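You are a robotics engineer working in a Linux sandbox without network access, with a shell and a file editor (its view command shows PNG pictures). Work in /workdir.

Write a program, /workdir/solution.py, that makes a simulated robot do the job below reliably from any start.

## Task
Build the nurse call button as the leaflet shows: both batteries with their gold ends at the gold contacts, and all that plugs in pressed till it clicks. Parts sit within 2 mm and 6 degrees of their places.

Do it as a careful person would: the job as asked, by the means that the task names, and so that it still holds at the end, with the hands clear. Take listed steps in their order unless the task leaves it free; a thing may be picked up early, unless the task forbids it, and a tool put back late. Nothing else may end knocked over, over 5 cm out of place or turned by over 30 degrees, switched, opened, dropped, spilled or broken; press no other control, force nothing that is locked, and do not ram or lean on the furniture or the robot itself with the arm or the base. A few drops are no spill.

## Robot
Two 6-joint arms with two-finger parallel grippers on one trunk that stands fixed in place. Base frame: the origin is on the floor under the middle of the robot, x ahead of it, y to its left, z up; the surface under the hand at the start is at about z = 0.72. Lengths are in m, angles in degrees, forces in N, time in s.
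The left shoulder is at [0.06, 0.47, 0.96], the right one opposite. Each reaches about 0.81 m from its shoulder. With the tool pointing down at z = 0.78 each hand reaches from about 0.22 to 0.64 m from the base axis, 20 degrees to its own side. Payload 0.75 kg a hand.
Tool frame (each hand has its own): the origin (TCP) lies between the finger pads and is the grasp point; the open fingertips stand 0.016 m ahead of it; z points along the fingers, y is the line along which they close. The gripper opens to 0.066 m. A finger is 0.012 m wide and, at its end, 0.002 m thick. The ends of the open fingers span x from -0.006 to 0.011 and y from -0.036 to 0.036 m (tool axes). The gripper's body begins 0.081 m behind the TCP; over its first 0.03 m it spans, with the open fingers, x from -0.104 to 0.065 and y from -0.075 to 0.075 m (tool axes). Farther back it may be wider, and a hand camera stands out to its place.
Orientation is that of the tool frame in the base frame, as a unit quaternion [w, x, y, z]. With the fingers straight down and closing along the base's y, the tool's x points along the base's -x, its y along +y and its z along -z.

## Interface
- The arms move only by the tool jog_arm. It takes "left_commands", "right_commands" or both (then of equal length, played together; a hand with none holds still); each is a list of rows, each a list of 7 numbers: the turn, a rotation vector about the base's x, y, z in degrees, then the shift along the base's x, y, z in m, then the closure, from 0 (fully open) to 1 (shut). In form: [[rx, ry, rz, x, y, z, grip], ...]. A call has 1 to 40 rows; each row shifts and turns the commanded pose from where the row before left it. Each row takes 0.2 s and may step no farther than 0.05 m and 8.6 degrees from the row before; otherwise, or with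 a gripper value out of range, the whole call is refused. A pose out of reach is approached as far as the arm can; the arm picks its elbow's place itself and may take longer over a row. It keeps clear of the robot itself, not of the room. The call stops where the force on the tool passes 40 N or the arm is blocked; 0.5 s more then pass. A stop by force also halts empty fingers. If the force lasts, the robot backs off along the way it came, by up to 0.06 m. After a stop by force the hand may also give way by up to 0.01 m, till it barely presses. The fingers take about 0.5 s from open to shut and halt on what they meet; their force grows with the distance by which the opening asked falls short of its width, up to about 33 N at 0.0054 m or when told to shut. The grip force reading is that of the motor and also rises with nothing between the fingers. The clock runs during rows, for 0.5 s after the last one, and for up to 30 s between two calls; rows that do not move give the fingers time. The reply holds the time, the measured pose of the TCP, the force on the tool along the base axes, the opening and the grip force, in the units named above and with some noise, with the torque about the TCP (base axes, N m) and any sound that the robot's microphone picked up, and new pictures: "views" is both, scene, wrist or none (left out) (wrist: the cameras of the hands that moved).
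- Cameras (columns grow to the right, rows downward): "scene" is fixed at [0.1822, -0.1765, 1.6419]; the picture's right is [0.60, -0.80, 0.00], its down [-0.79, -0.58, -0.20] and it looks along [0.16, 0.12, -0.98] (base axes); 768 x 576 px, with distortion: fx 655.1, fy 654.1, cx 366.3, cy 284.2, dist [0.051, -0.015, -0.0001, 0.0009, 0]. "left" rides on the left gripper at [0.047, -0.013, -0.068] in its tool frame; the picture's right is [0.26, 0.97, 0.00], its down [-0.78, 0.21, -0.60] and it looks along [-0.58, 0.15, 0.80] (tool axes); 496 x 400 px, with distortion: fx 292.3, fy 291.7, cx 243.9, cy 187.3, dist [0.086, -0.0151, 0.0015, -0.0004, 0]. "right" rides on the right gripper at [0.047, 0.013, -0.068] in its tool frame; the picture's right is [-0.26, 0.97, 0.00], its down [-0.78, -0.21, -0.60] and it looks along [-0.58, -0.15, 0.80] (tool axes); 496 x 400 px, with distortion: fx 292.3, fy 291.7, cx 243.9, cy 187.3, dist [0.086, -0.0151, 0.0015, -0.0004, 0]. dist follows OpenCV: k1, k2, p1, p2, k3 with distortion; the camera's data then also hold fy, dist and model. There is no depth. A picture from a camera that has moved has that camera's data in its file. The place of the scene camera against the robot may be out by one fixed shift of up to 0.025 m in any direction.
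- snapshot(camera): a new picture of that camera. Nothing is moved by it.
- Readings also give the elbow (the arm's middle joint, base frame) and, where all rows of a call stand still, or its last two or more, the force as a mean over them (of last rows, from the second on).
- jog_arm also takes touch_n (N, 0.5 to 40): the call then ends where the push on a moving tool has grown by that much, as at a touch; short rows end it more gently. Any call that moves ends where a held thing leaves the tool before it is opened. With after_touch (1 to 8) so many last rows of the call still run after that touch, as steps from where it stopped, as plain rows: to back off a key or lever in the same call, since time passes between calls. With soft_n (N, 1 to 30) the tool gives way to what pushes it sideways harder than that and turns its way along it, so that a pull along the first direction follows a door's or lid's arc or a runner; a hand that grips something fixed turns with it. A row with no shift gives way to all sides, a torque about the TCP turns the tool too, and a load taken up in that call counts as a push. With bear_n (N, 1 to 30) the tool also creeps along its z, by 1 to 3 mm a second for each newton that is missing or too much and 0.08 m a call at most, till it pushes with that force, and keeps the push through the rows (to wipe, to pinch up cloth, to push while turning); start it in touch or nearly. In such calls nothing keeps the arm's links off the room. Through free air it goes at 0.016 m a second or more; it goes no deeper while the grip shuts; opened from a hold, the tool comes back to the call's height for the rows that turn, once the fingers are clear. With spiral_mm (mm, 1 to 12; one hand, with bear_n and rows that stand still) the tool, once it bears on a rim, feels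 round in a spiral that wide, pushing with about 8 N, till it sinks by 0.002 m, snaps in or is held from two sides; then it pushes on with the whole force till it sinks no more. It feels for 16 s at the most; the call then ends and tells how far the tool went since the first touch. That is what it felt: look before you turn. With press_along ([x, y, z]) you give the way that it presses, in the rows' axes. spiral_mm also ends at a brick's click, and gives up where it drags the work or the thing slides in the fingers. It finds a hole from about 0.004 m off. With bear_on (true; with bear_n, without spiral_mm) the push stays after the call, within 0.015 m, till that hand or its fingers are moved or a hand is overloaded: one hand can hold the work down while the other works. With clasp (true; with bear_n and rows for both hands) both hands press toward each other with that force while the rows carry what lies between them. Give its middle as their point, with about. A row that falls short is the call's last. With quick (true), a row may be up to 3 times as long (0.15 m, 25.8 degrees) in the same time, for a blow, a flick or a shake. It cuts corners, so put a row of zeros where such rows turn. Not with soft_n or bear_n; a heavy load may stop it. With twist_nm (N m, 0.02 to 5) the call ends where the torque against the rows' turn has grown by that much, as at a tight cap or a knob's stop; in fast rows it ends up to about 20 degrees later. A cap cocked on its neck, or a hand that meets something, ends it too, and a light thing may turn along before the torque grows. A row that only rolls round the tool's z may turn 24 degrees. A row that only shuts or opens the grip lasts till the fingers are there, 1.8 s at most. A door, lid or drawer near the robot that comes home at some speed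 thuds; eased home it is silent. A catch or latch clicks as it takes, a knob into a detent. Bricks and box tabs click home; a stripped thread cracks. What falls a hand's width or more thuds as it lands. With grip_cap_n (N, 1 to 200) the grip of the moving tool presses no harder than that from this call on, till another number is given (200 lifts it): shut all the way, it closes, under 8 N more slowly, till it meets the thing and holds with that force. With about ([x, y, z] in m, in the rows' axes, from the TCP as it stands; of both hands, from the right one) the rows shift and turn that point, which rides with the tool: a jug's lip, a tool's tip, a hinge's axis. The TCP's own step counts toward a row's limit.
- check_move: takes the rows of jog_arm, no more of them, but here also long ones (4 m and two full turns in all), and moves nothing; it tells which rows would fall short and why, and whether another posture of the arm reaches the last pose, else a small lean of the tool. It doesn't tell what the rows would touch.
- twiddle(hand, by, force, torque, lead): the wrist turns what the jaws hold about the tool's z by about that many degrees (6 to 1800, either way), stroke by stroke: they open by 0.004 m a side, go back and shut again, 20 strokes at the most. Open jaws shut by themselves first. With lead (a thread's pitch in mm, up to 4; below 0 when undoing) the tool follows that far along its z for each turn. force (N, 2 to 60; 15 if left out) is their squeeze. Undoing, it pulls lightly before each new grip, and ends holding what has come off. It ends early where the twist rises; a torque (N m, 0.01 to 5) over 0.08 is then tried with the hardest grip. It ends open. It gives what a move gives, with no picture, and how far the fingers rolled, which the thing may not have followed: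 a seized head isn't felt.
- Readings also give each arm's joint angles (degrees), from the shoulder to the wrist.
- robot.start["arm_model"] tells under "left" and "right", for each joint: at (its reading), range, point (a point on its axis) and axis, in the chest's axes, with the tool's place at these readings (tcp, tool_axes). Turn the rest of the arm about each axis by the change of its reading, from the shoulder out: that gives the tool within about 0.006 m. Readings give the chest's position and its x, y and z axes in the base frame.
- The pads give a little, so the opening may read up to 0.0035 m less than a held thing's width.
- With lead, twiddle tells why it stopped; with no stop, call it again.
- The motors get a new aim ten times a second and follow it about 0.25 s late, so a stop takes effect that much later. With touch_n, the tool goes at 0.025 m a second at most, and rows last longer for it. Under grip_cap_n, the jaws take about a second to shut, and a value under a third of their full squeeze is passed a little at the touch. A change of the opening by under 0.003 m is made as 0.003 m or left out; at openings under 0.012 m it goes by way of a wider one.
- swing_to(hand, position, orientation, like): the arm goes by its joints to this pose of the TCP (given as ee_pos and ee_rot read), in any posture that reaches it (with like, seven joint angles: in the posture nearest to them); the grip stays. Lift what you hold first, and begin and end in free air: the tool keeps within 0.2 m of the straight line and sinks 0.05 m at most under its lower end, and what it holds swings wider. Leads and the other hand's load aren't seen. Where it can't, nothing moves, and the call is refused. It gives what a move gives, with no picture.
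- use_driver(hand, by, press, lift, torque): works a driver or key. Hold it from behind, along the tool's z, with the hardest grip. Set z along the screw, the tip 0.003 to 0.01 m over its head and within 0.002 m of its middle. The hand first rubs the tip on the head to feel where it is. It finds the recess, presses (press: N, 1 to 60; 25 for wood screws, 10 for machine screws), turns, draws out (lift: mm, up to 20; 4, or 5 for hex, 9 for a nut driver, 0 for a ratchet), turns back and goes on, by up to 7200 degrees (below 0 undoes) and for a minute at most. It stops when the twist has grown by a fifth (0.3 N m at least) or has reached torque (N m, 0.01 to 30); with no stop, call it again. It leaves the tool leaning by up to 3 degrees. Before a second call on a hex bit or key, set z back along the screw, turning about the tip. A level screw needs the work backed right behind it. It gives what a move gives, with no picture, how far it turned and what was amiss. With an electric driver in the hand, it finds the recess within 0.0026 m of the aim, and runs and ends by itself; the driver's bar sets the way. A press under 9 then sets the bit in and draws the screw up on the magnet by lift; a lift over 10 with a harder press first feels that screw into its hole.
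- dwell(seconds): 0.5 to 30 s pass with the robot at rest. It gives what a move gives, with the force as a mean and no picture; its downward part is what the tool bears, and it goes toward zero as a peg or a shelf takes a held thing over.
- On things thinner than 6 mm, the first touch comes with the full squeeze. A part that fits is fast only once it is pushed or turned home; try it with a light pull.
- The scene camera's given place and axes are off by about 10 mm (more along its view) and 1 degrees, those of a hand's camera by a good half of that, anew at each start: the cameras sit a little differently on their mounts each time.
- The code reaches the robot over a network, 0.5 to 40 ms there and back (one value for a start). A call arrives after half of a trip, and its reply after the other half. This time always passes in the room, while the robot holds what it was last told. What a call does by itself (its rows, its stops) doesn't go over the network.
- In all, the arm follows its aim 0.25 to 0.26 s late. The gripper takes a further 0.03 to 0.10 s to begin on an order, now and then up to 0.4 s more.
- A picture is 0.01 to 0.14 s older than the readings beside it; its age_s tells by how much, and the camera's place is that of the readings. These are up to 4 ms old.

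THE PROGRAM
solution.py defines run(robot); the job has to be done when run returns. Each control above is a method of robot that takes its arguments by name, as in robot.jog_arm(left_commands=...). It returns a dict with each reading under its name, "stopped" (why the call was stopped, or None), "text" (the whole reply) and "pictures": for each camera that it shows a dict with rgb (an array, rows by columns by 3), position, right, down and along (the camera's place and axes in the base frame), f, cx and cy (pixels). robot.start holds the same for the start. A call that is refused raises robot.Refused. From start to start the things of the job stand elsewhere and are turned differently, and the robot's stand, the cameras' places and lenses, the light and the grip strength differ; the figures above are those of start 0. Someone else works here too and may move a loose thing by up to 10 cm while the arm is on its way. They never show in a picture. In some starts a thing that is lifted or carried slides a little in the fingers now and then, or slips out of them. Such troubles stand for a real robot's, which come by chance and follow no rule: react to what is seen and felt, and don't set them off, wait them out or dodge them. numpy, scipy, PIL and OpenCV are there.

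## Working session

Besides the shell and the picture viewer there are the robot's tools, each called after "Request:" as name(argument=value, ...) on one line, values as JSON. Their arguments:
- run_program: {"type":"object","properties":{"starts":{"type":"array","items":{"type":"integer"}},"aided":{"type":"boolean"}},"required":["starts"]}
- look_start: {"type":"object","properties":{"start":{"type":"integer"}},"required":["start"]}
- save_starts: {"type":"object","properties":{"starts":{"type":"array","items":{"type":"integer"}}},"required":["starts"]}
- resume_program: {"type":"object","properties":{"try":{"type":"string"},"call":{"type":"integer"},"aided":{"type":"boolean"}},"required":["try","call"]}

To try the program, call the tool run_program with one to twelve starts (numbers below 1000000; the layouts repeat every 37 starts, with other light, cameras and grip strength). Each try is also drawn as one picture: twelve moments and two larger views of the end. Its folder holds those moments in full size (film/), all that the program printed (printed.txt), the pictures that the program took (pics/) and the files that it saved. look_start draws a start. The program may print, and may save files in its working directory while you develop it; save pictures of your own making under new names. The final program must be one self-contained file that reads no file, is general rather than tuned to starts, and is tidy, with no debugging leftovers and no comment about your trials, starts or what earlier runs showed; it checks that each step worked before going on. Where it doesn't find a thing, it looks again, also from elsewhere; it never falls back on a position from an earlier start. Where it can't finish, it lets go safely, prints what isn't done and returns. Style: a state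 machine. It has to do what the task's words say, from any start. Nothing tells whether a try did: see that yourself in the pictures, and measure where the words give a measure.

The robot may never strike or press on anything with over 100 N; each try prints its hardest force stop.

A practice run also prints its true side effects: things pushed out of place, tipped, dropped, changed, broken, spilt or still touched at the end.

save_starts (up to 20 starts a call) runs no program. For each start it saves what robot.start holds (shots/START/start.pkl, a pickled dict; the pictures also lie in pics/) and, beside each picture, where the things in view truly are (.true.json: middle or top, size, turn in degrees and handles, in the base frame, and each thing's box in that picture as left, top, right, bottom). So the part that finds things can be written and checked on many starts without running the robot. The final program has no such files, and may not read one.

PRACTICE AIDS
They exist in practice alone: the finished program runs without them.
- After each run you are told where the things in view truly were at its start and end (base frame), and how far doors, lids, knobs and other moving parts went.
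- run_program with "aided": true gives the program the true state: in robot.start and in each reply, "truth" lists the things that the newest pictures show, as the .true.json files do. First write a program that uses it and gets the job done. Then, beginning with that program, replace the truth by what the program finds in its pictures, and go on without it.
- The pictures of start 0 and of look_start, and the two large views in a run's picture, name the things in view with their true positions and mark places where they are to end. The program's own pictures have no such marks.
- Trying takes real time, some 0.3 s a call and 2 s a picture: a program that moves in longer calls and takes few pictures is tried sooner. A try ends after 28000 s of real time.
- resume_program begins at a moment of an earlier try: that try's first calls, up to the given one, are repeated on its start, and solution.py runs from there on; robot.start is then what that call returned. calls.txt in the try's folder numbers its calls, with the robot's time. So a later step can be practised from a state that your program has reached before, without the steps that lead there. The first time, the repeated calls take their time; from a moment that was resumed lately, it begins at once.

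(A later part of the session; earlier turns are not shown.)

```bash
cd /workdir && cat src/f_arm.py src/g_parts.py src/h_scene.py
```

```text
# ---------------------------------------------------------------- the arms

UPPER_ARM, FOREARM, HAND = np.array([0.05955, 0, 0.3]), 0.3, 0.1998
DOWN = np.diag([-1.0, 1.0, -1.0])
JOINT_LOW, JOINT_HIGH = np.array([[-150, -60, 24, -125, 16, -168], [150, 67, 165, 125, 120, 168]]) * DEG
JOINT_SPARE = np.array([5, 1.3, 3, 10, 2, 2]) * DEG
JOINT_ERROR = np.array([0.9, 0.5, 0.5, 2.3, 1.0, 3.2]) * DEG
JOINT_SLACK = np.array([0.06, 0.05, 0.05, 0.2, 0.2, 0.2]) * DEG
STIFFNESS = np.array([43, 265, 227, 10, 37, 10.0])
LEARNING = np.array([0.6, 0.6, 0.6, 0.25, 0.25, 0.25])


class Trouble(Exception):
    """A step that did not work out; the job decides how to go on."""


class Slip(Trouble):
    """The held part has left the fingers."""


def arm_pose(shoulder, q, jacobian=False):
    turns = [rot_z(q[0])]
    for rot, angle in zip((rot_y, rot_y, rot_z, rot_y, rot_z), q[1:]):
        turns.append(turns[-1] @ rot(angle))
    elbow = shoulder + turns[1] @ UPPER_ARM
    wrist = elbow + turns[2][:, 2] * FOREARM
    T = pose(wrist + turns[5][:, 2] * HAND, turns[5])
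    if not jacobian:
        return T
    axes = np.array([turn[:, k] for turn, k in zip(turns, (2, 1, 1, 2, 1, 2))])
    return np.c_[np.cross(axes, T[:3, 3] - np.array([shoulder, shoulder, elbow, wrist, wrist, wrist])), axes].T


def arm_joints(shoulder, T):
    """The elbow-up joint angles for one tool pose or a stack of them; the arm is stretched where it falls short."""
    R = T[..., :3, :3]
    x, y, z = np.moveaxis(T[..., :3, 3] - R[..., 2] * HAND - shoulder, -1, 0)
    upper, crank = norm(UPPER_ARM), np.arctan2(UPPER_ARM[0], UPPER_ARM[2])
    bend = np.arccos(np.clip((x * x + y * y + z * z - upper ** 2 - FOREARM ** 2) / (2 * upper * FOREARM), -1, 1))
    waist = np.arctan2(y, x)
    lift = np.arctan2(np.hypot(x, y), z) - np.arctan2(FOREARM * np.sin(bend), upper + FOREARM * np.cos(bend))
    c, s, cp, sp = np.cos(waist), np.sin(waist), np.cos(lift + bend), np.sin(lift + bend)
    M = np.stack([np.stack(row, -1) for row in ((c * cp, s * cp, -sp), (-s, c, 0 * c), (c * sp, s * sp, cp))], -2) @ R
    return np.stack([waist, lift - crank, bend + crank, np.arctan2(M[..., 1, 2], M[..., 0, 2]),
                     np.arccos(np.clip(M[..., 2, 2], -1, 1)), np.arctan2(M[..., 2, 1], -M[..., 2, 0])], -1)


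def sag(q):
    """How far each joint's command must lie from it to bear the arm's weight."""
    upper, fore = np.sin(q[1] + 0.196), np.sin(q[1] + q[2])
    return np.array([0, 0.4 - 0.44 * upper - 1.48 * fore, -0.5 * fore, 0, 0, 0]) * DEG


def friction(q):
    """How much farther it must lie to make the joint move."""
    return np.array([0.25, 0.31 + 0.55 * abs(np.sin(q[1] + 0.196)), 0.33, 0.14, 0.14, 0.25]) * DEG


class Arm:
    """One arm: where its tool and camera truly are, and moves that make up for its soft, sticky joints."""

    def __init__(self, rig, side):
        self.rig, self.side, self.belief = rig, side, rig.belief
        start = rig.robot.start
        self.shoulder = start["chest position"] + start["arm_model"][side]["point"][1] @ np.array(start["chest axes"])
        self.keys = self.errors, self.slack, self.mount = [(side, name) for name in ("errors", "slack", "mount")]
        self.belief.define(self.errors, lambda: np.zeros(6), [], np.diag(JOINT_ERROR ** 2))
        self.belief.define(self.slack, lambda: np.zeros(6), [], np.diag(JOINT_SLACK ** 2))
        self.joints = None
        self.read(start)
        mount = inv(self.reading) @ View(start["pictures"][side]).read
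        self.belief.define(self.mount, lambda: mount, [], spread((4.5, 4.5, 6), 0.5))
        self.command, self.anchored = self.reading, False
        self.opening, self.held = WIDEST, None
        self.drag, self.lead = np.zeros(6), np.zeros((2, 6))
        self.berth = 4 * MM
        self.purple = np.array([4.36, 0.01, 0.49], np.float32)

    def read(self, reply):
        w, x, y, z = reply[self.side + "_ee_rot"]
        self.reading = pose(reply[self.side + "_ee_pos"], Rotation.from_quat((x, y, z, w)).as_matrix())
        joints = arm_joints(self.shoulder, self.reading)
        if self.joints is not None:
            self.belief.fade(self.slack, np.exp(-np.abs(joints - self.joints) / (12 * DEG)), JOINT_SLACK)
        self.joints, self.gap = joints, reply[self.side + "_finger_gap"]

    def error(self):
        return self.belief.value[self.errors] + self.belief.value[self.slack]

    def tool(self):
        return arm_pose(self.shoulder, self.joints + self.error())

    def camera(self):
        return self.tool() @ self.belief.value[self.mount]

    def solve(self, T):
        """The joint readings at which the tool truly has the pose T."""
        return arm_joints(self.shoulder, T) - self.error()

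    def reach(self, T):
        """The same, kept within the joints' ranges."""
        return np.clip(self.solve(T), JOINT_LOW - JOINT_SPARE, JOINT_HIGH + JOINT_SPARE)

    def anchor(self, T):
        """Swings to a pose in free air, which also tells exactly what the arm is commanded to do."""
        q = self.reach(T) + sag(self.reach(T))
        command = arm_pose(self.shoulder, q)
        x, y, z, w = Rotation.from_matrix(command[:3, :3]).as_quat()
        like = q / DEG * ((-1, 1, 1, -1, 1, -1) if self.side == "left" else 1)
        reply = self.rig.call("swing_to", hand=self.side, position=command[:3, 3].tolist(),
                              orientation=np.array([w, x, y, z]).tolist(), like=np.insert(like, 2, 0).tolist())
        self.command, self.anchored, self.drag = command, True, np.zeros(6)
        self.heed(reply)

    def heed(self, reply):
        """Raises what went wrong in a move; what the arm is commanded to do is then known only roughly."""
        short = "out of reach" in reply["text"]
        if not short and not reply["stopped"]:
            return
        self.command = arm_pose(self.shoulder, self.joints + sag(self.joints))
        self.anchored, self.drag = False, np.zeros(6)
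        if "robot's body" in reply["text"]:
            self.berth += 2 * MM
        if "left the tool" in (reply["stopped"] or ""):
            raise Slip(f"the part slipped out of the {self.side} hand")
        raise Trouble(f"the {self.side} arm " + ("fell short" if short else "was stopped"))

    def send(self, commands, openings=None):
        """Plays joint commands as rows, split where a step would be too long."""
        rows, q = [], arm_joints(self.shoulder, self.command)
        for k, target in enumerate(commands):
            self.opening = self.opening if openings is None else openings[k]
            closure = float(np.clip(1 - self.opening / WIDEST, 0, 1))
            for n in range(1, 99):
                poses = [self.command] + [arm_pose(self.shoulder, q + (target - q) * (i + 1) / n) for i in range(n)]
                steps = np.array([gap(b, a) for a, b in zip(poses, poses[1:])])
                if norm(steps[:, :3]).max() < 0.045 and norm(steps[:, 3:]).max() < 8.3 * DEG:
                    break
            rows += [[*(step[3:] / DEG).tolist(), *step[:3].tolist(), closure] for step in steps]
            self.command, q = poses[-1], target
        for first in range(0, len(rows), 40):
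            self.heed(self.rig.call("jog_arm", views="none", **{self.side + "_commands": rows[first:first + 40]}))

    def drive(self, q, push=0):
        """The command that brings the joints to q against weight and friction, and pushes down with `push` newtons."""
        lead = friction(q) + np.where(self.drag > 0, *self.lead)
        return q + sag(q) + lead * self.drag - arm_pose(self.shoulder, q, True)[2] * push / STIFFNESS

    def follow(self, path, rest=1):
        """Moves through a list of joint readings."""
        commands, last = [], self.joints
        for q in path:
            self.drag = np.clip(self.drag + (q - last) / (0.1 * DEG), -1, 1)
            commands.append(self.drive(q))
            last = q
        self.send(commands + commands[-1:] * rest)

    def line(self, T, step=0.012):
        """Joint readings along the straight way to the pose T."""
        here = self.tool()
        way = gap(T, here)
        n = int(max(norm(way[:3]) / step, norm(way[3:]) / (6 * DEG))) + 1
        return [self.reach(nudge(here, way * (k + 1) / n)) for k in range(n)]

    def move(self, T, step=0.012):
        self.follow(self.line(T, step))

    def rise(self, height):
        self.move(raised(self.tool(), height), 0.006)

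    def settle(self, T, tolerance, tries=8):
        """Corrects until the fingertips are where the pose T puts them, learning each joint's friction in either
        direction on the way; returns the miss that is left."""
        goal = self.reach(T)
        for attempt in range(tries + 1):
            miss = apply(T, FINGERTIP) - apply(self.tool(), FINGERTIP)
            near = norm(miss * (1, 1, 0.5)) < tolerance * (1 + attempt / 6)
            if attempt == tries or near and norm(gap(T, self.tool())[3:]) < 1.2 * DEG:
                return miss
            self.follow([goal])
            lesson = (goal - self.joints) * LEARNING * np.array([self.drag > 0.9, -1.0 * (self.drag < -0.9)])
            self.lead = np.clip(self.lead + np.clip(lesson, -0.25 * DEG, 0.25 * DEG), -0.5 * DEG, 0.7 * DEG)

    def press(self, T, forces, done):
        """Pushes straight down toward the pose T, harder step by step until `done()`, keeping the wrist from
        bending; then takes the force off."""
        bend = np.zeros(6)
        try:
            for force in forces:
                if done():
                    break
                off = self.tool()[:3, 3] - T[:3, 3]
                level = pose(T[:3, 3] + np.r_[np.clip(off[:2], -1.5 * MM, 1.5 * MM), off[2]], T[:3, :3])
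                bend[3:] = np.clip(bend + 0.6 * (self.reach(level) - self.joints), -3 * DEG, 3 * DEG)[3:]
                self.drag = np.sign(self.reach(raised(level, -MM)) - self.reach(level)) * (1, 1, 1, 0, 0, 0)
                command = self.drive(self.reach(raised(level, -MM)), force) + bend
                command = np.clip(command, JOINT_LOW - 2 * JOINT_SPARE, JOINT_HIGH + 2 * JOINT_SPARE)
                self.send([(command + arm_joints(self.shoulder, self.command)) / 2] + [command] * 3)
        except Slip:
            raise
        except Trouble:
            pass
        self.drag = np.zeros(6)
        self.send([self.drive(self.joints, 2)] * 2)

    def grip(self, opening, pace=0.003):
        steps = np.linspace(self.opening, opening, int(abs(opening - self.opening) / pace) + 2)[1:]
        self.send([arm_joints(self.shoulder, self.command)] * (len(steps) + 1), [*steps, opening])


class Rig:
    """The robot: passes calls on, keeps both arms' readings and counts the clicks that it hears."""

    def __init__(self, robot):
        self.robot, self.belief, self.clicks = robot, Belief(), 0
        self.arms = [Arm(self, side) for side in ("left", "right")]

    def call(self, control, **arguments):
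        try:
            reply = getattr(self.robot, control)(**arguments)
        except self.robot.Refused as refusal:
            raise Trouble(f"{control} was refused: {refusal}") from refusal
        for arm in self.arms:
            if arm.side + "_ee_pos" in reply:
                arm.read(reply)
        self.clicks += any(word in str(reply.get("heard")) for word in ("snap", "click"))
        return reply


# ---------------------------------------------------------------- the parts, their places and how to hold them

class Grip:
    """A way to hold a part: the tool's pose in the part's frame, its fingertips `depth` beyond `point` (mm)."""

    def __init__(self, width, point, turn, depth, cost):
        self.tool = pose(np.array(point) * MM - turn @ (FINGERTIP - UP * depth * MM), turn)
        self.width, self.cost = width * MM, cost


def grips(width, point, yaws=(0,), rolls=(0,), lean=171, depth=0.0, cost=0.0):
    """Grips that close across the part's side, leaning up to `lean` degrees from its axis."""
    return [Grip(width, point, rot_z(yaw * DEG) @ rot_y(pitch * DEG) @ rot_x(roll * DEG) @ DOWN,
                 max(depth, 2 * abs(np.sin(pitch * DEG))), cost + (roll / 4.5) ** 2)
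            for yaw in yaws for pitch in range(-lean, lean + 10, 9) for roll in rolls]


def end_grips(height, yaws=(0,)):
    """Grips that close on the part's top and foot."""
    return [Grip(height, (0, 0, height / 2), rot_z(yaw * DEG) @ rot_x(roll * DEG) @ DOWN, 3, 1.5)
            for yaw in yaws for roll in (-90, 90)]


def turns(count, rot=rot_z):
    return np.array([pose(turn=rot(2 * np.pi * k / count)) for k in range(count)])


class Thing:
    """Something on the table. A part also has its place in a host, the turns that leave it the same, its grips,
    how far above its place it first meets the host (mm), whether it clicks in and whether it may topple."""

    def __init__(self, name, solids, host=None, place=(0, 0, 0), alike=turns(1), holds=(), entry=0, clicks=True,
                 topples=True):
        self.name, self.solids, self.host, self.alike, self.grips = name, solids, host, alike, holds
        self.place, self.entry, self.clicks, self.topples = pose(np.array(place) * MM), entry * MM, clicks, topples
        self.points = skin(solids, 4 * MM) if holds else skin(solids[:1], 40 * MM)
        self.centre = (self.points.min(0) + self.points.max(0)) / 2
        self.radius = norm(self.points - self.centre).max()
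        self.paints = sorted({solid.paint for solid in solids[:2] if solid.style in (PLAIN, SHINY)} - {PAINT["hole"]})
        self.shiny = solids[0].style == SHINY
        self.known, self.flat, self.holder, self.seated = False, True, None, None
        self.ruled_out = []


def job_things():
    """The work board, the leaflet, the back, and the parts in the leaflet's order."""
    rolls, square, top = (-9, -5, 0, 5, 9), (0, 90, 180, 270), BOARD_TOP
    mat = Thing("work board", MAT)
    back = Thing("back", BACK, mat)
    board_grips = [grip for x in (-24, -12, 0, 12, 24)
                   for grip in grips(36, (x, 0, 1), (0, 180), (-4, 0, 4), 45, 3, (x / 25) ** 2)]
    board_grips += grips(7, (-11, 0, 5), range(0, 360, 15), lean=45, depth=1, cost=2)
    board_grips += grips(6, (17, 0, 5), square, (-5, 0, 5), 45, 1, 2.5)
    board_grips += grips(12, (40.5, -5, 5), (0, 180), (-5, 0, 5), 45, 1, 4)
    board = Thing("circuit board", BOARD, back, (-29, 0, 10), turns(1), board_grips, 6, clicks=False, topples=False)
    cover_grips = [grip for x in (-54, -36, -18, 0, 18, 36, 54)
                   for grip in grips(58, (x, 0, 19), (0, 180), rolls, 45, 2, (x / 25) ** 2)]
    cover = Thing("cover", COVER, back, (0, 0, PLATE), turns(1), cover_grips, 6, topples=False)
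    return [
        mat, Thing("leaflet", LEAFLET, mat), back, board,
        Thing("buzzer", BUZZER, board, (-11, 0, top), turns(24), grips(16, (0, 0, 6)) + end_grips(12), 6),
        Thing("lamp", LAMP, board, (-35, 0, top), turns(24), grips(13, (0, 0, 5)) + end_grips(14), 6),
        Thing("radio", RADIO, board, (40.5, -5, top), turns(2),
              grips(20, (0, 0, 6), (0,), rolls) + grips(12, (0, 0, 6), (90,), rolls) + end_grips(12, (0, 90)), 6),
        Thing("switch", SWITCH, board, (17, 0, top), turns(4), grips(14, (0, 0, 5.5), (0,), rolls) + end_grips(14), 6),
        *[Thing("battery", BATTERY, back, (53, y, 16), turns(36, rot_x),
                grips(14, (0, 0, 0), (0, 180), lean=72, depth=2) + grips(50, (0, 0, 0), (90, 270), lean=0, depth=3, cost=2),
                9, topples=False) for y in (12.5, -12.5)],
        cover,
        Thing("lens", LENS, cover, (-64.3, 0, COVER_TOP - 5), turns(24), grips(18, (0, 0, 10), depth=0.5) + end_grips(17), 5),
        Thing("key", KEY, cover, (-12, 0, COVER_TOP - 6), turns(24), grips(36, (0, 0, 11), depth=0.5) + end_grips(17), 6)]


# ---------------------------------------------------------------- keeping track of the scene

class Scene:
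    """Where the things are. A loose thing's pose is kept in the base frame, a held one's in its hand's, and one
    that is fast in its host goes with the host."""

    def __init__(self, rig):
        self.rig, self.belief = rig, rig.belief
        self.things = job_things()
        self.mat, self.leaflet, self.back, *self.parts = self.things
        self.leaflet.place = pose(LEAFLET_PLACE)

    def fast(self, thing):
        return thing is self.leaflet or thing.seated and thing.clicks

    def pose(self, thing):
        if self.fast(thing):
            return self.seat(thing)
        return thing.holder.tool() @ self.belief.value[thing] if thing.holder else self.belief.value[thing]

    def keys(self, thing):
        return self.keys(thing.host) if self.fast(thing) else [thing] + (thing.holder.keys[:2] if thing.holder else [])

    def seat(self, part):
        return self.pose(part.host) @ part.place

    def centre(self, thing):
        return apply(self.pose(thing), thing.centre)

    def loose(self):
        return [part for part in self.parts if not part.seated and not part.holder]

    def bodies(self, *without):
        return [(t.solids, self.pose(t)) for t in self.things if t.known and t not in without] + [(PLATFORM, pose())]

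    def begin(self, mat):
        self.belief.define(self.mat, lambda: mat, [], spread((16, 16, 3), (0.1, 0.1, 1.5)))
        self.mat.known = self.leaflet.known = True
        self.put(self.back, mat, spread((0.7, 0.7, 0.1), (0.1, 0.1, 0.5)))

    def put(self, thing, T, noise, on=None):
        """Takes the thing to lie at T, as surely as `noise` says against the thing `on` which it rests."""
        on = on or self.mat
        local = inv(self.pose(on)) @ T
        self.let_go(thing)
        self.belief.define(thing, lambda: self.pose(on) @ local, self.keys(on), noise)
        thing.known = True

    def take(self, arm, part, grip):
        """The part is now between the fingers, which have centred it and turned it to face them."""
        self.belief.define(part, lambda: inv(arm.tool()) @ self.pose(part), arm.keys[:2] + [part], 0)
        tips = grip.tool @ pose(FINGERTIP)
        held = self.belief.value[part] @ tips
        self.belief.value[part] = nudge(held, gap(pose(FINGERTIP), held) * (0, 1, 0, 1, 0, 1)) @ inv(tips)
        part.holder, arm.held = arm, part
        self.slide(part, 1)

    def slide(self, part, amount):
        """Allows for the held part having slid or turned between the fingers, by about `amount` millimetres."""
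        H = self.belief.value[part]
        lever = np.eye(6)
        lever[:3, 3:] = np.cross(np.eye(3), H[:3, 3] - FINGERTIP).T
        self.belief.loosen(part, lever @ spread((0.8, 0.25, 1), (0.3, 0.7, 0.4)) @ lever.T * amount ** 2)

    def let_go(self, part):
        if part.holder:
            self.belief.define(part, lambda: self.pose(part), self.keys(part), 0)
            part.holder.held = part.holder = None

    def jostle(self):
        """Allows for the work having shifted under a push."""
        for thing in (self.mat, self.back, self.parts[0]):
            if thing.known and not thing.holder:
                self.belief.loosen(thing, spread((0.8, 0.8, 0.03), (0.02, 0.02, 0.25)))

    def view(self, arm, picture=None):
        view = View(picture or self.rig.call("snapshot", camera=arm.side)["pictures"][arm.side])
        view.arm, view.camera = arm, arm.camera()
        view.fingers = finger_solids(arm.gap)
        view.hide([(view.fingers, arm.tool())])
        return view

    def look(self, arm, tries=1):
        """A new picture, tied to the work board, the back and the circuit board on it."""
        view = self.view(arm)
        marks = [self.mat, self.back] + [part for part in self.parts if part.seated and not part.topples and part.radius > 0.04]
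        view.tied = [self.track(view, thing, tries).good for thing in marks]
        view.local = inv(self.pose(self.mat)) @ view.camera
        return view

    def survey(self, arm, tries=4):
        """The same, made ready for finding parts by their colours."""
        view = self.look(arm, tries)
        arm.purple = view.read_colours(self.bodies(), arm.purple)
        return view

    def measure(self, view, solids, others, locate, keys, tries, least=0.5, floor=0.15):
        """Fits solids to the picture, whose pose `locate` gives from the keys, and learns from it if they are there."""
        arm = view.arm
        camera = view.camera = arm.camera()
        frame, H = self.belief.linearise(lambda: camera @ inv(arm.camera()) @ locate(), {*arm.keys, *keys})
        doubt = H @ self.belief.cov @ H.T + spread(floor, 0.15)
        prior = np.linalg.inv(doubt)
        points = apply(frame @ solids[0].frame, CUBE * solids[0].half)
        draws = np.random.default_rng(0).multivariate_normal(np.zeros(6), doubt, max(tries, 8))
        blur = np.median([norm(view.project(apply(nudge(frame, d) @ inv(frame), points)) - view.project(points))
                          for d in draws])
        reaches = [reach for reach in (24, 14, 8) if reach < 4 * blur + 1] + [5, 3, 2]
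        best = Fit(frame)
        for k in range(tries):
            result = fit(view, solids, others, frame, prior, reaches, start=nudge(frame, 1.5 * draws[k] * (k > 0)))
            best = max(best, result, key=lambda f: f.found * f.support + 1e-6 * f.expected)
            if best.support > 0.8 or not best.expected:
                break
        step = gap(best.frame, frame)
        best.surprise = np.sqrt(step @ prior @ step)
        plain = best.support > 0.75 and best.found > 50
        best.good = best.support >= least and best.found >= 10 and (best.surprise < 6 or plain)
        if best.good:
            if best.surprise > 4:
                self.belief.doubt(H, step, prior)
            pull = best.information @ step + (prior @ step if best.surprise <= 4 else 0)
            self.belief.update(H, best.information, pull, spread(floor, 0.15))
            view.camera = arm.camera()
        return best

    def track(self, view, thing, tries=6):
        others = self.bodies(thing) + [(view.fingers, view.arm.tool())]
        return self.measure(view, thing.solids, others, lambda: self.pose(thing), self.keys(thing), tries,
                            floor=0.7 if thing is self.mat else 0.15)

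    def calibrate(self, view):
        """Finds how the camera sits on its hand from the outlines of the open fingers."""
        arm = view.arm
        view.hidden = np.zeros_like(view.hidden)
        backdrop = [([box("table", 0, 0, (300, 310), 3000, 3000)], arm.camera())]
        return self.measure(view, view.fingers, backdrop, arm.tool, [], tries=25, least=0.6).good
```

```bash
cd /workdir && cat src/i_find.py src/j_plan.py exp1.py devlog.py dev.py truth.py t2.py t3.py mont.py
```

```text
# ---------------------------------------------------------------- finding things

def find_work_board(view):
    """The work board's frame from a picture of the whole table, as the place where a rectangle of its size is
    most purple against its surroundings; None if its edges are not there."""
    height, cell = TABLE_HEIGHT + MAT_THICKNESS * MM, 5 * MM
    purple = np.clip(tints(view.rgb)[..., 1:].sum(2), -0.2, 0.6)
    grid = np.stack([*np.meshgrid(*[np.arange(-0.7, 0.7, cell)] * 2), np.zeros((280, 280))], -1)
    inner = np.rint(2 * MAT[0].half[:2] / cell).astype(int)
    best, middle = -np.inf, None
    for yaw in np.arange(-180, 0, 2.5) * DEG:
        frame = pose((0.4, 0, height), rot_z(yaw))
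        flat = view.sample(view.project(apply(frame, grid)), purple)
        score = 2 * cv2.boxFilter(flat, -1, tuple(inner), normalize=False) - cv2.boxFilter(flat, -1, tuple(inner + 16), normalize=False)
        score -= np.median(flat) * (2 * inner.prod() - (inner + 16).prod())
        if score.max() > best:
            best, middle = score.max(), frame @ pose(grid.reshape(-1, 3)[score.argmax()])
    frame = middle @ pose(-MAT[0].frame[:3, 3] * (1, 1, 0))
    result = fit(view, MAT, [], frame, np.linalg.inv(spread(15, (1, 1, 3))), (14, 8, 5, 3))
    return result.frame if result.support > 0.4 else None


def find_leaflet(view, mat):
    """The leaflet's pose in the work board's frame."""
    prior = np.linalg.inv(spread((8, 15, 0.5), (0.2, 0.2, 2)))
    fits = [fit(view, LEAFLET, [(MAT, mat)], mat @ pose((x, 0.188, 0)), prior, (8, 5, 3)) for x in np.arange(-0.03, 0.05, 0.01)]
    return inv(mat) @ max(fits, key=lambda result: result.found).frame


# ---------------------------------------------------------------- choosing poses and ways

BODY_POINTS = skin(HAND_BODY, 14 * MM)
PARKING = np.array([0.2, 0.0, -0.01])


@functools.lru_cache(maxsize=64)
def hand_points(opening_mm):
    """Points on the hand, and the room that each needs beyond itself."""
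    fingers = finger_solids(opening_mm * MM)
    points = np.vstack([skin(fingers[::2], 3 * MM), skin(fingers[1::2], 10 * MM), BODY_POINTS])
    return points, 0.4 * MM + 0.05 * norm((points - FINGERTIP) * (1, 0.5, 1))


def raised(T, height):
    return pose(T[:3, 3] + UP * height, T[:3, :3])


def strain(arm, tools):
    """What it costs the arm to hold these tool poses; infinite where it can't."""
    q = arm.solve(tools)
    room = np.minimum(q - JOINT_LOW, JOINT_HIGH - q) / DEG
    cost = (np.clip(1 - room / (10, 6, 10, 50, 15, 15), 0, 1) ** 2 * (1, 4, 2, 2, 1, 1)).sum(-1)
    lean = np.arccos(np.clip(-tools[..., 2, 2], -1, 1))
    slant = np.arccos(np.clip(-(tools[..., :3, :3] @ arm.belief.value[arm.mount][:3, 2])[..., 2], -1, 1))
    cost += (lean / (35 * DEG)) ** 2 + (np.maximum(slant - 40 * DEG, 0) / (15 * DEG)) ** 2 + (q[..., 5] / np.pi) ** 2 * 0.3
    return np.where((room > 0).all(-1) & (lean < 60 * DEG), cost, np.inf)


def clearance(bodies, tool, opening, lifts=(0, 0.008, 0.02, 0.04)):
    """The room to spare for the hand at this pose and on its way down to it."""
    points, margin = hand_points(round(opening / MM))
    points = apply(tool, points)
    return (distances(bodies, np.vstack([points + UP * lift for lift in lifts])) - np.tile(margin, len(lifts))).min()


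def cheapest(costs, extra, limit=np.inf, most=400):
    """The index with the least cost plus `extra(index)`, which is dear to reckon, and that sum."""
    best, least = None, limit
    for index in np.argsort(costs)[:most]:
        if costs[index] >= least:
            break
        total = costs[index] + extra(index)
        if total < least:
            best, least = index, total
    return best, least if best is not None else np.inf


def best_pose(arm, tools, opening, bodies, costs=0):
    """The best of these tool poses that the arm reaches and the hand has room at, and its cost."""
    def crowding(index):
        room = clearance(bodies, tools[index], opening)
        return np.inf if room < 0 else 3 * max(1 - room / (3 * MM), 0) ** 2

    index, cost = cheapest(strain(arm, tools) + costs, crowding, most=60)
    return (None if index is None else tools[index]), cost


def gaping(grip, slack):
    return min(grip.width + 2 * slack, WIDEST)


class Carry:
    """A plan to take a part from one pose to another with one hand and one grip."""

    def __init__(self, arms, part, source, target, bodies, holds=None):
        options = [(arm, grip) for arm in arms for grip in holds or part.grips]
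        tools = np.array([grip.tool for grip in holds or part.grips])[:, None]
        bounds = np.concatenate([sum(strain(arm, T @ part.alike @ tools).min(1) for T in (source, target)) for arm in arms])
        picks = {}

        def hindrance(index):
            arm, grip = options[index]
            _, cost = best_pose(arm, target @ part.alike @ grip.tool, gaping(grip, 2 * MM), bodies)
            if cost < np.inf:
                picks[index], more = best_pose(arm, source @ part.alike @ grip.tool, gaping(grip, 3.5 * MM), bodies)
                cost += more
            return cost - bounds[index]

        index, self.cost = cheapest(bounds + [grip.cost for _, grip in options], hindrance, most=120)
        self.target = target
        if index is not None:
            self.arm, self.grip = options[index]
            self.hold = inv(source) @ picks[index]


def travel(scene, arm, goal):
    """Takes the tool to `goal`: up, across at a height that clears everything, and down."""
    here, floor = arm.tool(), scene.pose(scene.mat)[2, 3]
    points = hand_points(round(arm.opening / MM))[0][::3]
    if arm.held:
        points = np.vstack([points, apply(scene.belief.value[arm.held], arm.held.points)])
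    bodies = scene.bodies(arm.held)
    lows = [apply(T, points)[:, 2].min() for T in (here, goal)]
    for height in max(floor + 0.042, min(lows)) + np.array([0, 0.015, 0.03, 0.06, 0.1, 0.15, 0.2]):
        ends = [raised(T, max(height - low, 0)) for T, low in zip((here, goal), lows)]
        a, b = (arm.solve(T) for T in ends)
        count = int(max(np.abs(b - a) / (np.array([3.5, 3.5, 3.5, 6, 6, 7]) * DEG))) + 1
        path = [a + (b - a) * k / count for k in range(count + 1)]
        swept = np.vstack([apply(arm_pose(arm.shoulder, q + arm.error()), points) for q in path])
        room = min(0.012, *(distances(bodies, apply(T, points)).min() - MM for T in ends))
        if swept[:, 2].min() > floor + 0.036 and distances(bodies, swept).min() > max(room, 4 * MM):
            break
    else:
        raise Trouble("no free way for the arm")
    down = [arm.solve(nudge(ends[1], gap(goal, ends[1]) * k / 4)) for k in range(1, 5) if lows[1] < height]
    if not arm.anchored:
        arm.move(raised(ends[0], 0.01))
        arm.anchor(raised(ends[0], 0.02))
    arm.follow(arm.line(ends[0], 0.015) + path + path[-1:] + down)


def park(scene, arm):
    goal = pose(arm.shoulder + PARKING, DOWN)
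    if norm(gap(goal, arm.tool())[:3]) > 0.03:
        travel(scene, arm, goal)
NAMES={'circuit board':'circuit board','round buzzer':'buzzer','signal lamp':'lamp','radio module':'radio','push switch':'switch','battery cell':'battery','call unit cover':'cover','lamp lens':'lens','round call key':'key'}
def observe(sc,arm,*wanted,tries=8):
    v=sc.view(arm); res={}
    for t in [sc.mat,sc.back,sc.parts[0]]:
        if t not in wanted and not t.holder: sc.track(v,t)
    return [sc.track(v,t,tries) for t in wanted]
def settle(arm,goal,tol,tag):
    e0=apply(goal,FINGERTIP)-apply(arm.tool(),FINGERTIP); c=STATE['calls']; arm.settle(goal,FINGERTIP,tol); log(' settle',tag,e0/MM,'->',(apply(goal,FINGERTIP)-apply(arm.tool(),FINGERTIP))/MM,gap(goal,arm.tool())[3:]/DEG,STATE['calls']-c)
def one(sc,part):
    rig=sc.rig; B=sc.belief
    plan=Carry(rig.arms,part,sc.pose(part),sc.seat(part),sc.bodies(part))
    if plan.cost==np.inf: log('no plan',part.name); return
    arm=plan.arm; log('==',part.name,arm.side,'cost %.1f'%plan.cost,'tool z',plan.hold[:3,2],'w',plan.grip.width)
    for a in rig.arms:
        if a is not arm: park(sc,a)
    goal=lambda: sc.pose(part)@plan.hold
    top=apply(sc.pose(part),part.points)[:,2].max()-apply(goal(),FINGERTIP)[2]
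    arm.opening=WIDEST; travel(sc,arm,raised(goal(),top+.04)); B.loosen(part,spread((2,2,0),(0,0,2)))
    if not observe(sc,arm,part,tries=12)[0].good: return
    arm.opening=gaping(plan.grip,5*MM); arm.move(raised(goal(),top+.007)); observe(sc,arm,part)
    settle(arm,raised(goal(),top+.004),.7*MM,'above'); arm.move(goal(),.004); settle(arm,goal(),.5*MM,'grasp')
    T0=arm.tool(); arm.grip(plan.grip.width-.007,.003); log(' closed',arm.gap,g6(arm.tool(),T0))
    sc.take(arm,part); H=B.value[part]; point=apply(plan.hold,FINGERTIP); H=nudge(H,np.r_[0,-apply(H,point)[1],0,0,0,0]); B.define(part,lambda:H0,[],0) if False else None
    B.value[part]=H; B.loosen(part,spread(.5,1.5)); observe(sc,arm,part)
    arm.move(raised(arm.tool(),.03),.006); B.loosen(part,spread(.3,1)); observe(sc,arm,part); log(' in hand',g6(B.value[part],inv(plan.hold)),arm.gap)
    tools=sc.seat(part)@part.alike@inv(B.value[part]); best,_=best_pose(arm,tools,gaping(plan.grip,2*MM),sc.bodies(part))
    if best is None: best=tools[np.argmin(strain(arm,tools))]; log('no best')
    S=inv(sc.seat(part))@best@B.value[part]
    at=lambda h: raised(sc.seat(part)@S,h)@inv(B.value[part])
    high=.03 if part.name=='cover' else part.entry+.014
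    travel(sc,arm,at(high+.015)); B.loosen(part,spread(.3,1)); observe(sc,arm,part.host,part)
    settle(arm,at(high),1*MM,'high'); arm.move(at(part.entry+.004),.005); observe(sc,arm,part.host,part); log(' in hand',g6(B.value[part],inv(plan.hold)),arm.gap)
    settle(arm,at(part.entry+.0015),.3*MM,'entry'); n=len(rig.heard); f0=arm.force
    def rep(tag): log('  ',tag,g6(sc.pose(part),sc.seat(part)@S),'F',arm.force-f0,arm.gap)
    for h in np.linspace(part.entry,0,4): arm.follow([arm.solve(at(h))],2); rep('h%.1f'%(h/MM))
    q=arm.solve(at(0))
    for F in (3,6,10,14,18,22,26,30):
        arm.send([arm.drive(q,load=-F*UP)]*3); rep('F%d'%F)
        if len(rig.heard)>n: break
    arm.send([arm.drive(arm.joints,0)]*2); rep('relaxed')
    arm.grip(gaping(plan.grip,2.5*MM),.003); sc.let_go(part); arm.move(raised(arm.tool(),.03),.005); arm.grip(WIDEST,.03)
    sc.put(part,sc.seat(part),spread((1,1,3),2),part.host); observe(sc,arm,part.host,part); log(' result',g6(sc.pose(part),sc.seat(part)),[(t['centre'],t['yaw'],t['tilt']) for k,t in STATE['truth'].items() if NAMES.get(k)==part.name])
    if len(rig.heard)>n: return
    cand=np.array([sc.seat(part)@pose((0,0,part.points[:,2].max()))@S@g.tool for S in turns(24) for g in grips(0,0)])
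    T,_=best_pose(arm,cand,0,sc.bodies(part,part.host),np.tile([g.cost for g in grips(0,0)],24)); up=max(gap(sc.pose(part),sc.seat(part))[2],0)
    arm.opening=0; travel(sc,arm,raised(T,up+.01)); settle(arm,raised(T,up+.003),.6*MM,'press'); f0=arm.force; arm.move(T,.002); q=arm.solve(T)
    for F in (3,6,10,14,18,22,26,30):
        arm.send([arm.drive(q,load=-F*UP)]*3); log('   tip F%d'%F,g6(arm.tool(),T),'F',arm.force-f0)
        if len(rig.heard)>n: break
    arm.send([arm.drive(arm.joints,0)]*2); arm.move(raised(arm.tool(),.03),.005); arm.grip(WIDEST,.03)
    sc.put(part,sc.seat(part),spread((1,1,3),2),part.host); observe(sc,arm,part.host,part); log(' result',g6(sc.pose(part),sc.seat(part)))
def run(robot):
    try:
        rig=Rig(robot); sc=Scene(rig); T=TRUTH[round(robot.start['left_ee_pos'][0],4)]; b=[t for t in T if 'back' in t['name']][0]
        U=pose((*b['centre'][:2],.729),rot_z(b['yaw']*DEG)); rig.belief.define(sc.mat,lambda:U,[],spread(3,(.1,.1,1))); sc.mat.known=True; sc.put(sc.back,U,spread((.7,.7,.1),(.1,.1,.5)))
        for t in T:
            if t['name'] in NAMES:
                p=[p for p in sc.parts if p.name==NAMES[t['name']] and not p.known][0]; sc.put(p,pose(t['centre'],rot_z(t['yaw']*DEG))@pose(-p.centre),spread((1,1,.3),(.5,.5,1)))
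        for arm in rig.arms:
            v=sc.view(arm,robot.start['pictures'][arm.side]); f=sc.calibrate(v); log('fingers',f.good,f.found,f.expected); sc.track(v,sc.mat,12)
            arm.anchor(pose(arm.shoulder+PARKING,DOWN))
        for arm in rig.arms:
            s=arm.outward
            for p,yaw in (((U[0,3]-.14,U[1,3]+s*.2,.95),0),((U[0,3]-.08,U[1,3]+s*.12,.87),-s*60),((U[0,3]-.10,U[1,3]+s*.06,.84),-s*20)):
                travel(sc,arm,pose(p,rot_z(yaw*DEG)@rot_y(-.15)@DOWN)); v=sc.view(arm); f=sc.calibrate(v); log('fingers',f.good,f.found,f.expected)
                for t in (sc.mat,sc.back,sc.parts[0]): sc.track(v,t,10)
            log(arm.side,arm.error()/DEG); park(sc,arm)
        for part in sc.parts:
            try: one(sc,part)
            except Trouble as e:
                log('TROUBLE',e)
                for arm in rig.arms:
                    if arm.held: arm.grip(arm.gap+.006); sc.let_go(arm.held); arm.move(raised(arm.tool(),.04))
    except Exception: log(traceback.format_exc())
    finish()

# ======== development only
import pickle,time,traceback
np.set_printoptions(precision=1,suppress=True,linewidth=200)
LOG=open('log.txt','w'); SHOTS=[]; STATE={'calls':0,'clock':0,'truth':{},'t0':time.time()}
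def log(*a): print('%4.0f'%STATE['clock'],*a,file=LOG,flush=True)
def g6(A,B):
    g=gap(A,B); return f'{g[:3]/MM} {g[3:]/DEG}'
_call=Rig.call
def call(self,control,**k):
    n=len(self.heard); r=_call(self,control,**k); STATE['calls']+=1; STATE['clock']=r.get('clock',STATE['clock'])
    if r.get('stopped') or len(self.heard)>n or 'out of reach' in r.get('text',''): log('   #%d'%STATE['calls'],r.get('stopped'),self.heard[n:],[l for l in r['text'].split('\n') if 'out of reach' in l])
    for t in r.get('truth') or []: STATE['truth'][t['name']]=t
    return r
Rig.call=call
_view=Scene.view
def view(self,arm,picture=None):
    v=_view(self,arm,picture); v.n=len(SHOTS); SHOTS.append(dict(call=STATE['calls'] if picture is None else 0,side=arm.side,gap=arm.gap,joints=arm.joints,camera=v.camera,tool=arm.tool(),fits=[],poses={i:self.pose(t) for i,t in enumerate(self.things) if t.known})); return v
Scene.view=view
_track=Scene.track
def track(self,view,thing,*a,**k):
    T=self.pose(thing); f=_track(self,view,thing,*a,**k); s=SHOTS[view.n]
    s.update(camera=view.camera,tool=view.arm.tool(),poses={i:self.pose(t) for i,t in enumerate(self.things) if t.known}); s['fits'].append((self.things.index(thing),f.good,f.support))
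    if f.expected: log('   v%d %s'%(view.n,thing.name),'ok' if f.good else 'BAD','%d/%d s%.1f'%(f.found,f.expected,f.surprise),g6(f.frame,T))
    return f
Scene.track=track
def finish():
    pickle.dump(SHOTS,open('shots.pkl','wb')); log('calls',STATE['calls'],'real %.0f'%(time.time()-STATE['t0']),'cpu %.0f'%time.process_time())
import glob,json,pickle,sys,time,os
for f in sorted(glob.glob('/workdir/src/[a-y]_*.py')): exec(compile(open(f).read(),f,'exec'))
from mont import mont
import kin
np.set_printoptions(precision=2,suppress=True,linewidth=170)
def draw(view,targets,others,s=1,box_=None,allpts=False):
    im=view.rgb[...,::-1]; im=(255*(im/max(np.percentile(im,99.7),1)).clip(0,1)**.7).astype(np.uint8)
    x0,y0,x1,y1=box_ or (0,0,view.width,view.height)
    im=cv2.resize(im[y0:y1,x0:x1],None,fx=s,fy=s,interpolation=cv2.INTER_CUBIC)
    def put(p,c):
        for q in p:
            q=(q-(x0,y0)+.5)*s-.5; cv2.circle(im,(int(q[0]*16),int(q[1]*16)),12 if s>1.5 else 8,c,-1,cv2.LINE_AA,4)
    if allpts:
        for solids,T in targets:
            for so in solids:
                p,_=outline(so,apply(inv(T),view.camera[:3,3]),allpts*MM); put(view.project(apply(T@so.frame,p*so.half)),(0,255,255))
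        return im
    e=Edges(view,targets,others,3)
    if len(e.points):
        p=e.pixels; o,g=e.search(view,2); ok=(abs(o)<1.2)&(g>.15)
        put(p[ok],(0,255,0)); put(p[~ok],(0,0,255))
    return im

info=lambda a,b: np.linalg.inv(spread(a,b))
def around(view,T,w):
    u,v=np.clip(view.project(T[:3,3]).astype(int),w,(view.width-w,view.height-w)); return (u-w,v-w,u+w,v+w)
np.set_printoptions(threshold=200)
def picture(f):
    p=json.load(open(f+'.json')); p['rgb']=cv2.imread(f+'.png')[...,::-1]; return p
def shots(run):
    S=pickle.load(open(f'/workdir/runs/{run}/shots.pkl','rb')); F=sorted([f[:-4] for f in glob.glob(f'/workdir/runs/{run}/pics/*.png') if '/000_' not in f],key=lambda f:int(f.split('/')[-1].split('_')[0])); k=0
    for s in S:
        if s['call']==0: s['file']=f"/workdir/runs/{run}/pics/000_{s['side']}"
        else: s['file']=F[k]; k+=1
    return S
def shot(s):
    v=View(picture(s['file'])); v.camera=s['camera']; v.fingers=(finger_solids(s['gap']),s['tool']); v.hide([v.fingers]); return v
def gam(v,box_=None,s=1): return draw(v,[],[],s,box_,allpts=1)
def rectify(v,U,x0,x1,y0,y1,s,z=0):
    X,Y=np.meshgrid(np.arange(x0,x1,1/s),np.arange(y1,y0,-1/s)); P=apply(U,np.stack([X,Y,0*X+z],-1)*MM); px=v.project(P)
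    im=v.sample(px)*(v.shows(px,0)&((P-v.camera[:3,3])@v.camera[:3,2]>0))[...,None]; im=(255*(im[...,::-1]/np.percentile(v.rgb,99.5)).clip(0,1)**.7).astype(np.uint8).copy()
    st=50 if s<3 else 10
    for x in range(int(np.ceil(x0/st))*st,x1,st): cv2.line(im,(int((x-x0)*s),0),(int((x-x0)*s),6),(0,255,255)); cv2.putText(im,str(x),(int((x-x0)*s)-12,17),0,.35,(0,255,255))
    for y in range(int(np.ceil(y0/st))*st,y1,st): cv2.line(im,(0,int((y1-y)*s)),(6,int((y1-y)*s)),(0,255,255)); cv2.putText(im,str(y),(8,int((y1-y)*s)+4),0,.35,(0,255,255))
    return im
import json,glob,pickle
def truth(s):
    T={}
    for f in glob.glob(f'/workdir/shots/{s}/pics/*.true.json'):
        for t in json.load(open(f))['things']: T[(t['name'],tuple(t['centre']))]={k:v for k,v in t.items() if k!='box'}
    return list(T.values())
def table(ss): return 'TRUTH='+repr({round(pickle.load(open(f'/workdir/shots/{s}/start.pkl','rb'))['left_ee_pos'][0],4):truth(s) for s in ss})
exec(open('dev.py').read())
from truth import truth
NAMES={'circuit board':'circuit board','round buzzer':'buzzer','signal lamp':'lamp','radio module':'radio','push switch':'switch','battery cell':'battery','call unit cover':'cover','lamp lens':'lens','round call key':'key'}
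class R: pass
for s in map(int,sys.argv[1:]):
    r=R(); r.start=pickle.load(open(f'shots/{s}/start.pkl','rb')); rig=Rig(r); sc=Scene(rig); T=truth(s); b=[t for t in T if 'back' in t['name']][0]
    U=pose((*b['centre'][:2],.729),rot_z(b['yaw']*DEG)); rig.belief.define(sc.mat,lambda:U,[],spread(1,.1)); sc.mat.known=True; sc.put(sc.back,U,spread(1,.1))
    for t in T:
        if t['name'] in NAMES:
            p=[p for p in sc.parts if p.name==NAMES[t['name']] and not p.known][0]; sc.put(p,pose(t['centre'],rot_z(t['yaw']*DEG))@pose(-p.centre),spread(1,1))
    out=[]; t0=time.time()
    for p in sc.parts:
        if not p.known: continue
        c=Carry(rig.arms,p,sc.pose(p),sc.seat(p),sc.bodies(p))
        out.append(p.name[:4]+(' --' if c.cost==np.inf else ' %s%d/%d %.0f'%(c.arm.side[0],np.degrees(np.arcsin(c.grip.tool[:3,2]@np.cross(c.grip.tool[:3,1],UP))),np.degrees(np.arcsin(c.grip.tool[2,1])),c.cost)))
        sc.put(p,sc.seat(p),spread(1,1))
    print(s,' | '.join(out),'%.0fs'%(time.time()-t0))
from dev import *
S=shots('008_start13'); ims=[]
for s in S[11:34]:
    v=shot(s); U=s['poses'][0]; px=v.project(apply(U,np.array([(-225,35,4),(-145,35,4)])*MM))
    if v.shows(px).all() and norm(s['poses'][2][:2,3]-apply(U,(-.185,.035,0))[:2])>.1: ims.append(rectify(v,U,-250,-120,0,70,3.3,8))
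print(len(ims)); mont(ims[:3],3,'v/a.png')
import sys,cv2,numpy as np
def mont(ims,cols,out,scale=1.0,labels=None):
    H=max(i.shape[0] for i in ims);W=max(i.shape[1] for i in ims)
    rows=(len(ims)+cols-1)//cols
    M=np.zeros((rows*H,cols*W,3),np.uint8)
    for k,i in enumerate(ims):
        i=i.copy()
        if labels: cv2.putText(i,str(labels[k]),(3,14),0,0.45,(0,255,255),1)
        M[k//cols*H:k//cols*H+i.shape[0],k%cols*W:k%cols*W+i.shape[1]]=i
    if scale!=1: M=cv2.resize(M,None,fx=scale,fy=scale,interpolation=cv2.INTER_CUBIC if scale>1 else cv2.INTER_AREA)
    cv2.imwrite(out,M)
if __name__=='__main__':
    cols=int(sys.argv[1]);scale=float(sys.argv[2]);fs=sys.argv[3:]
    mont([cv2.imread(f) for f in fs],cols,'v/a.png',scale,[f.split('/')[-1][:-4] for f in fs])
```

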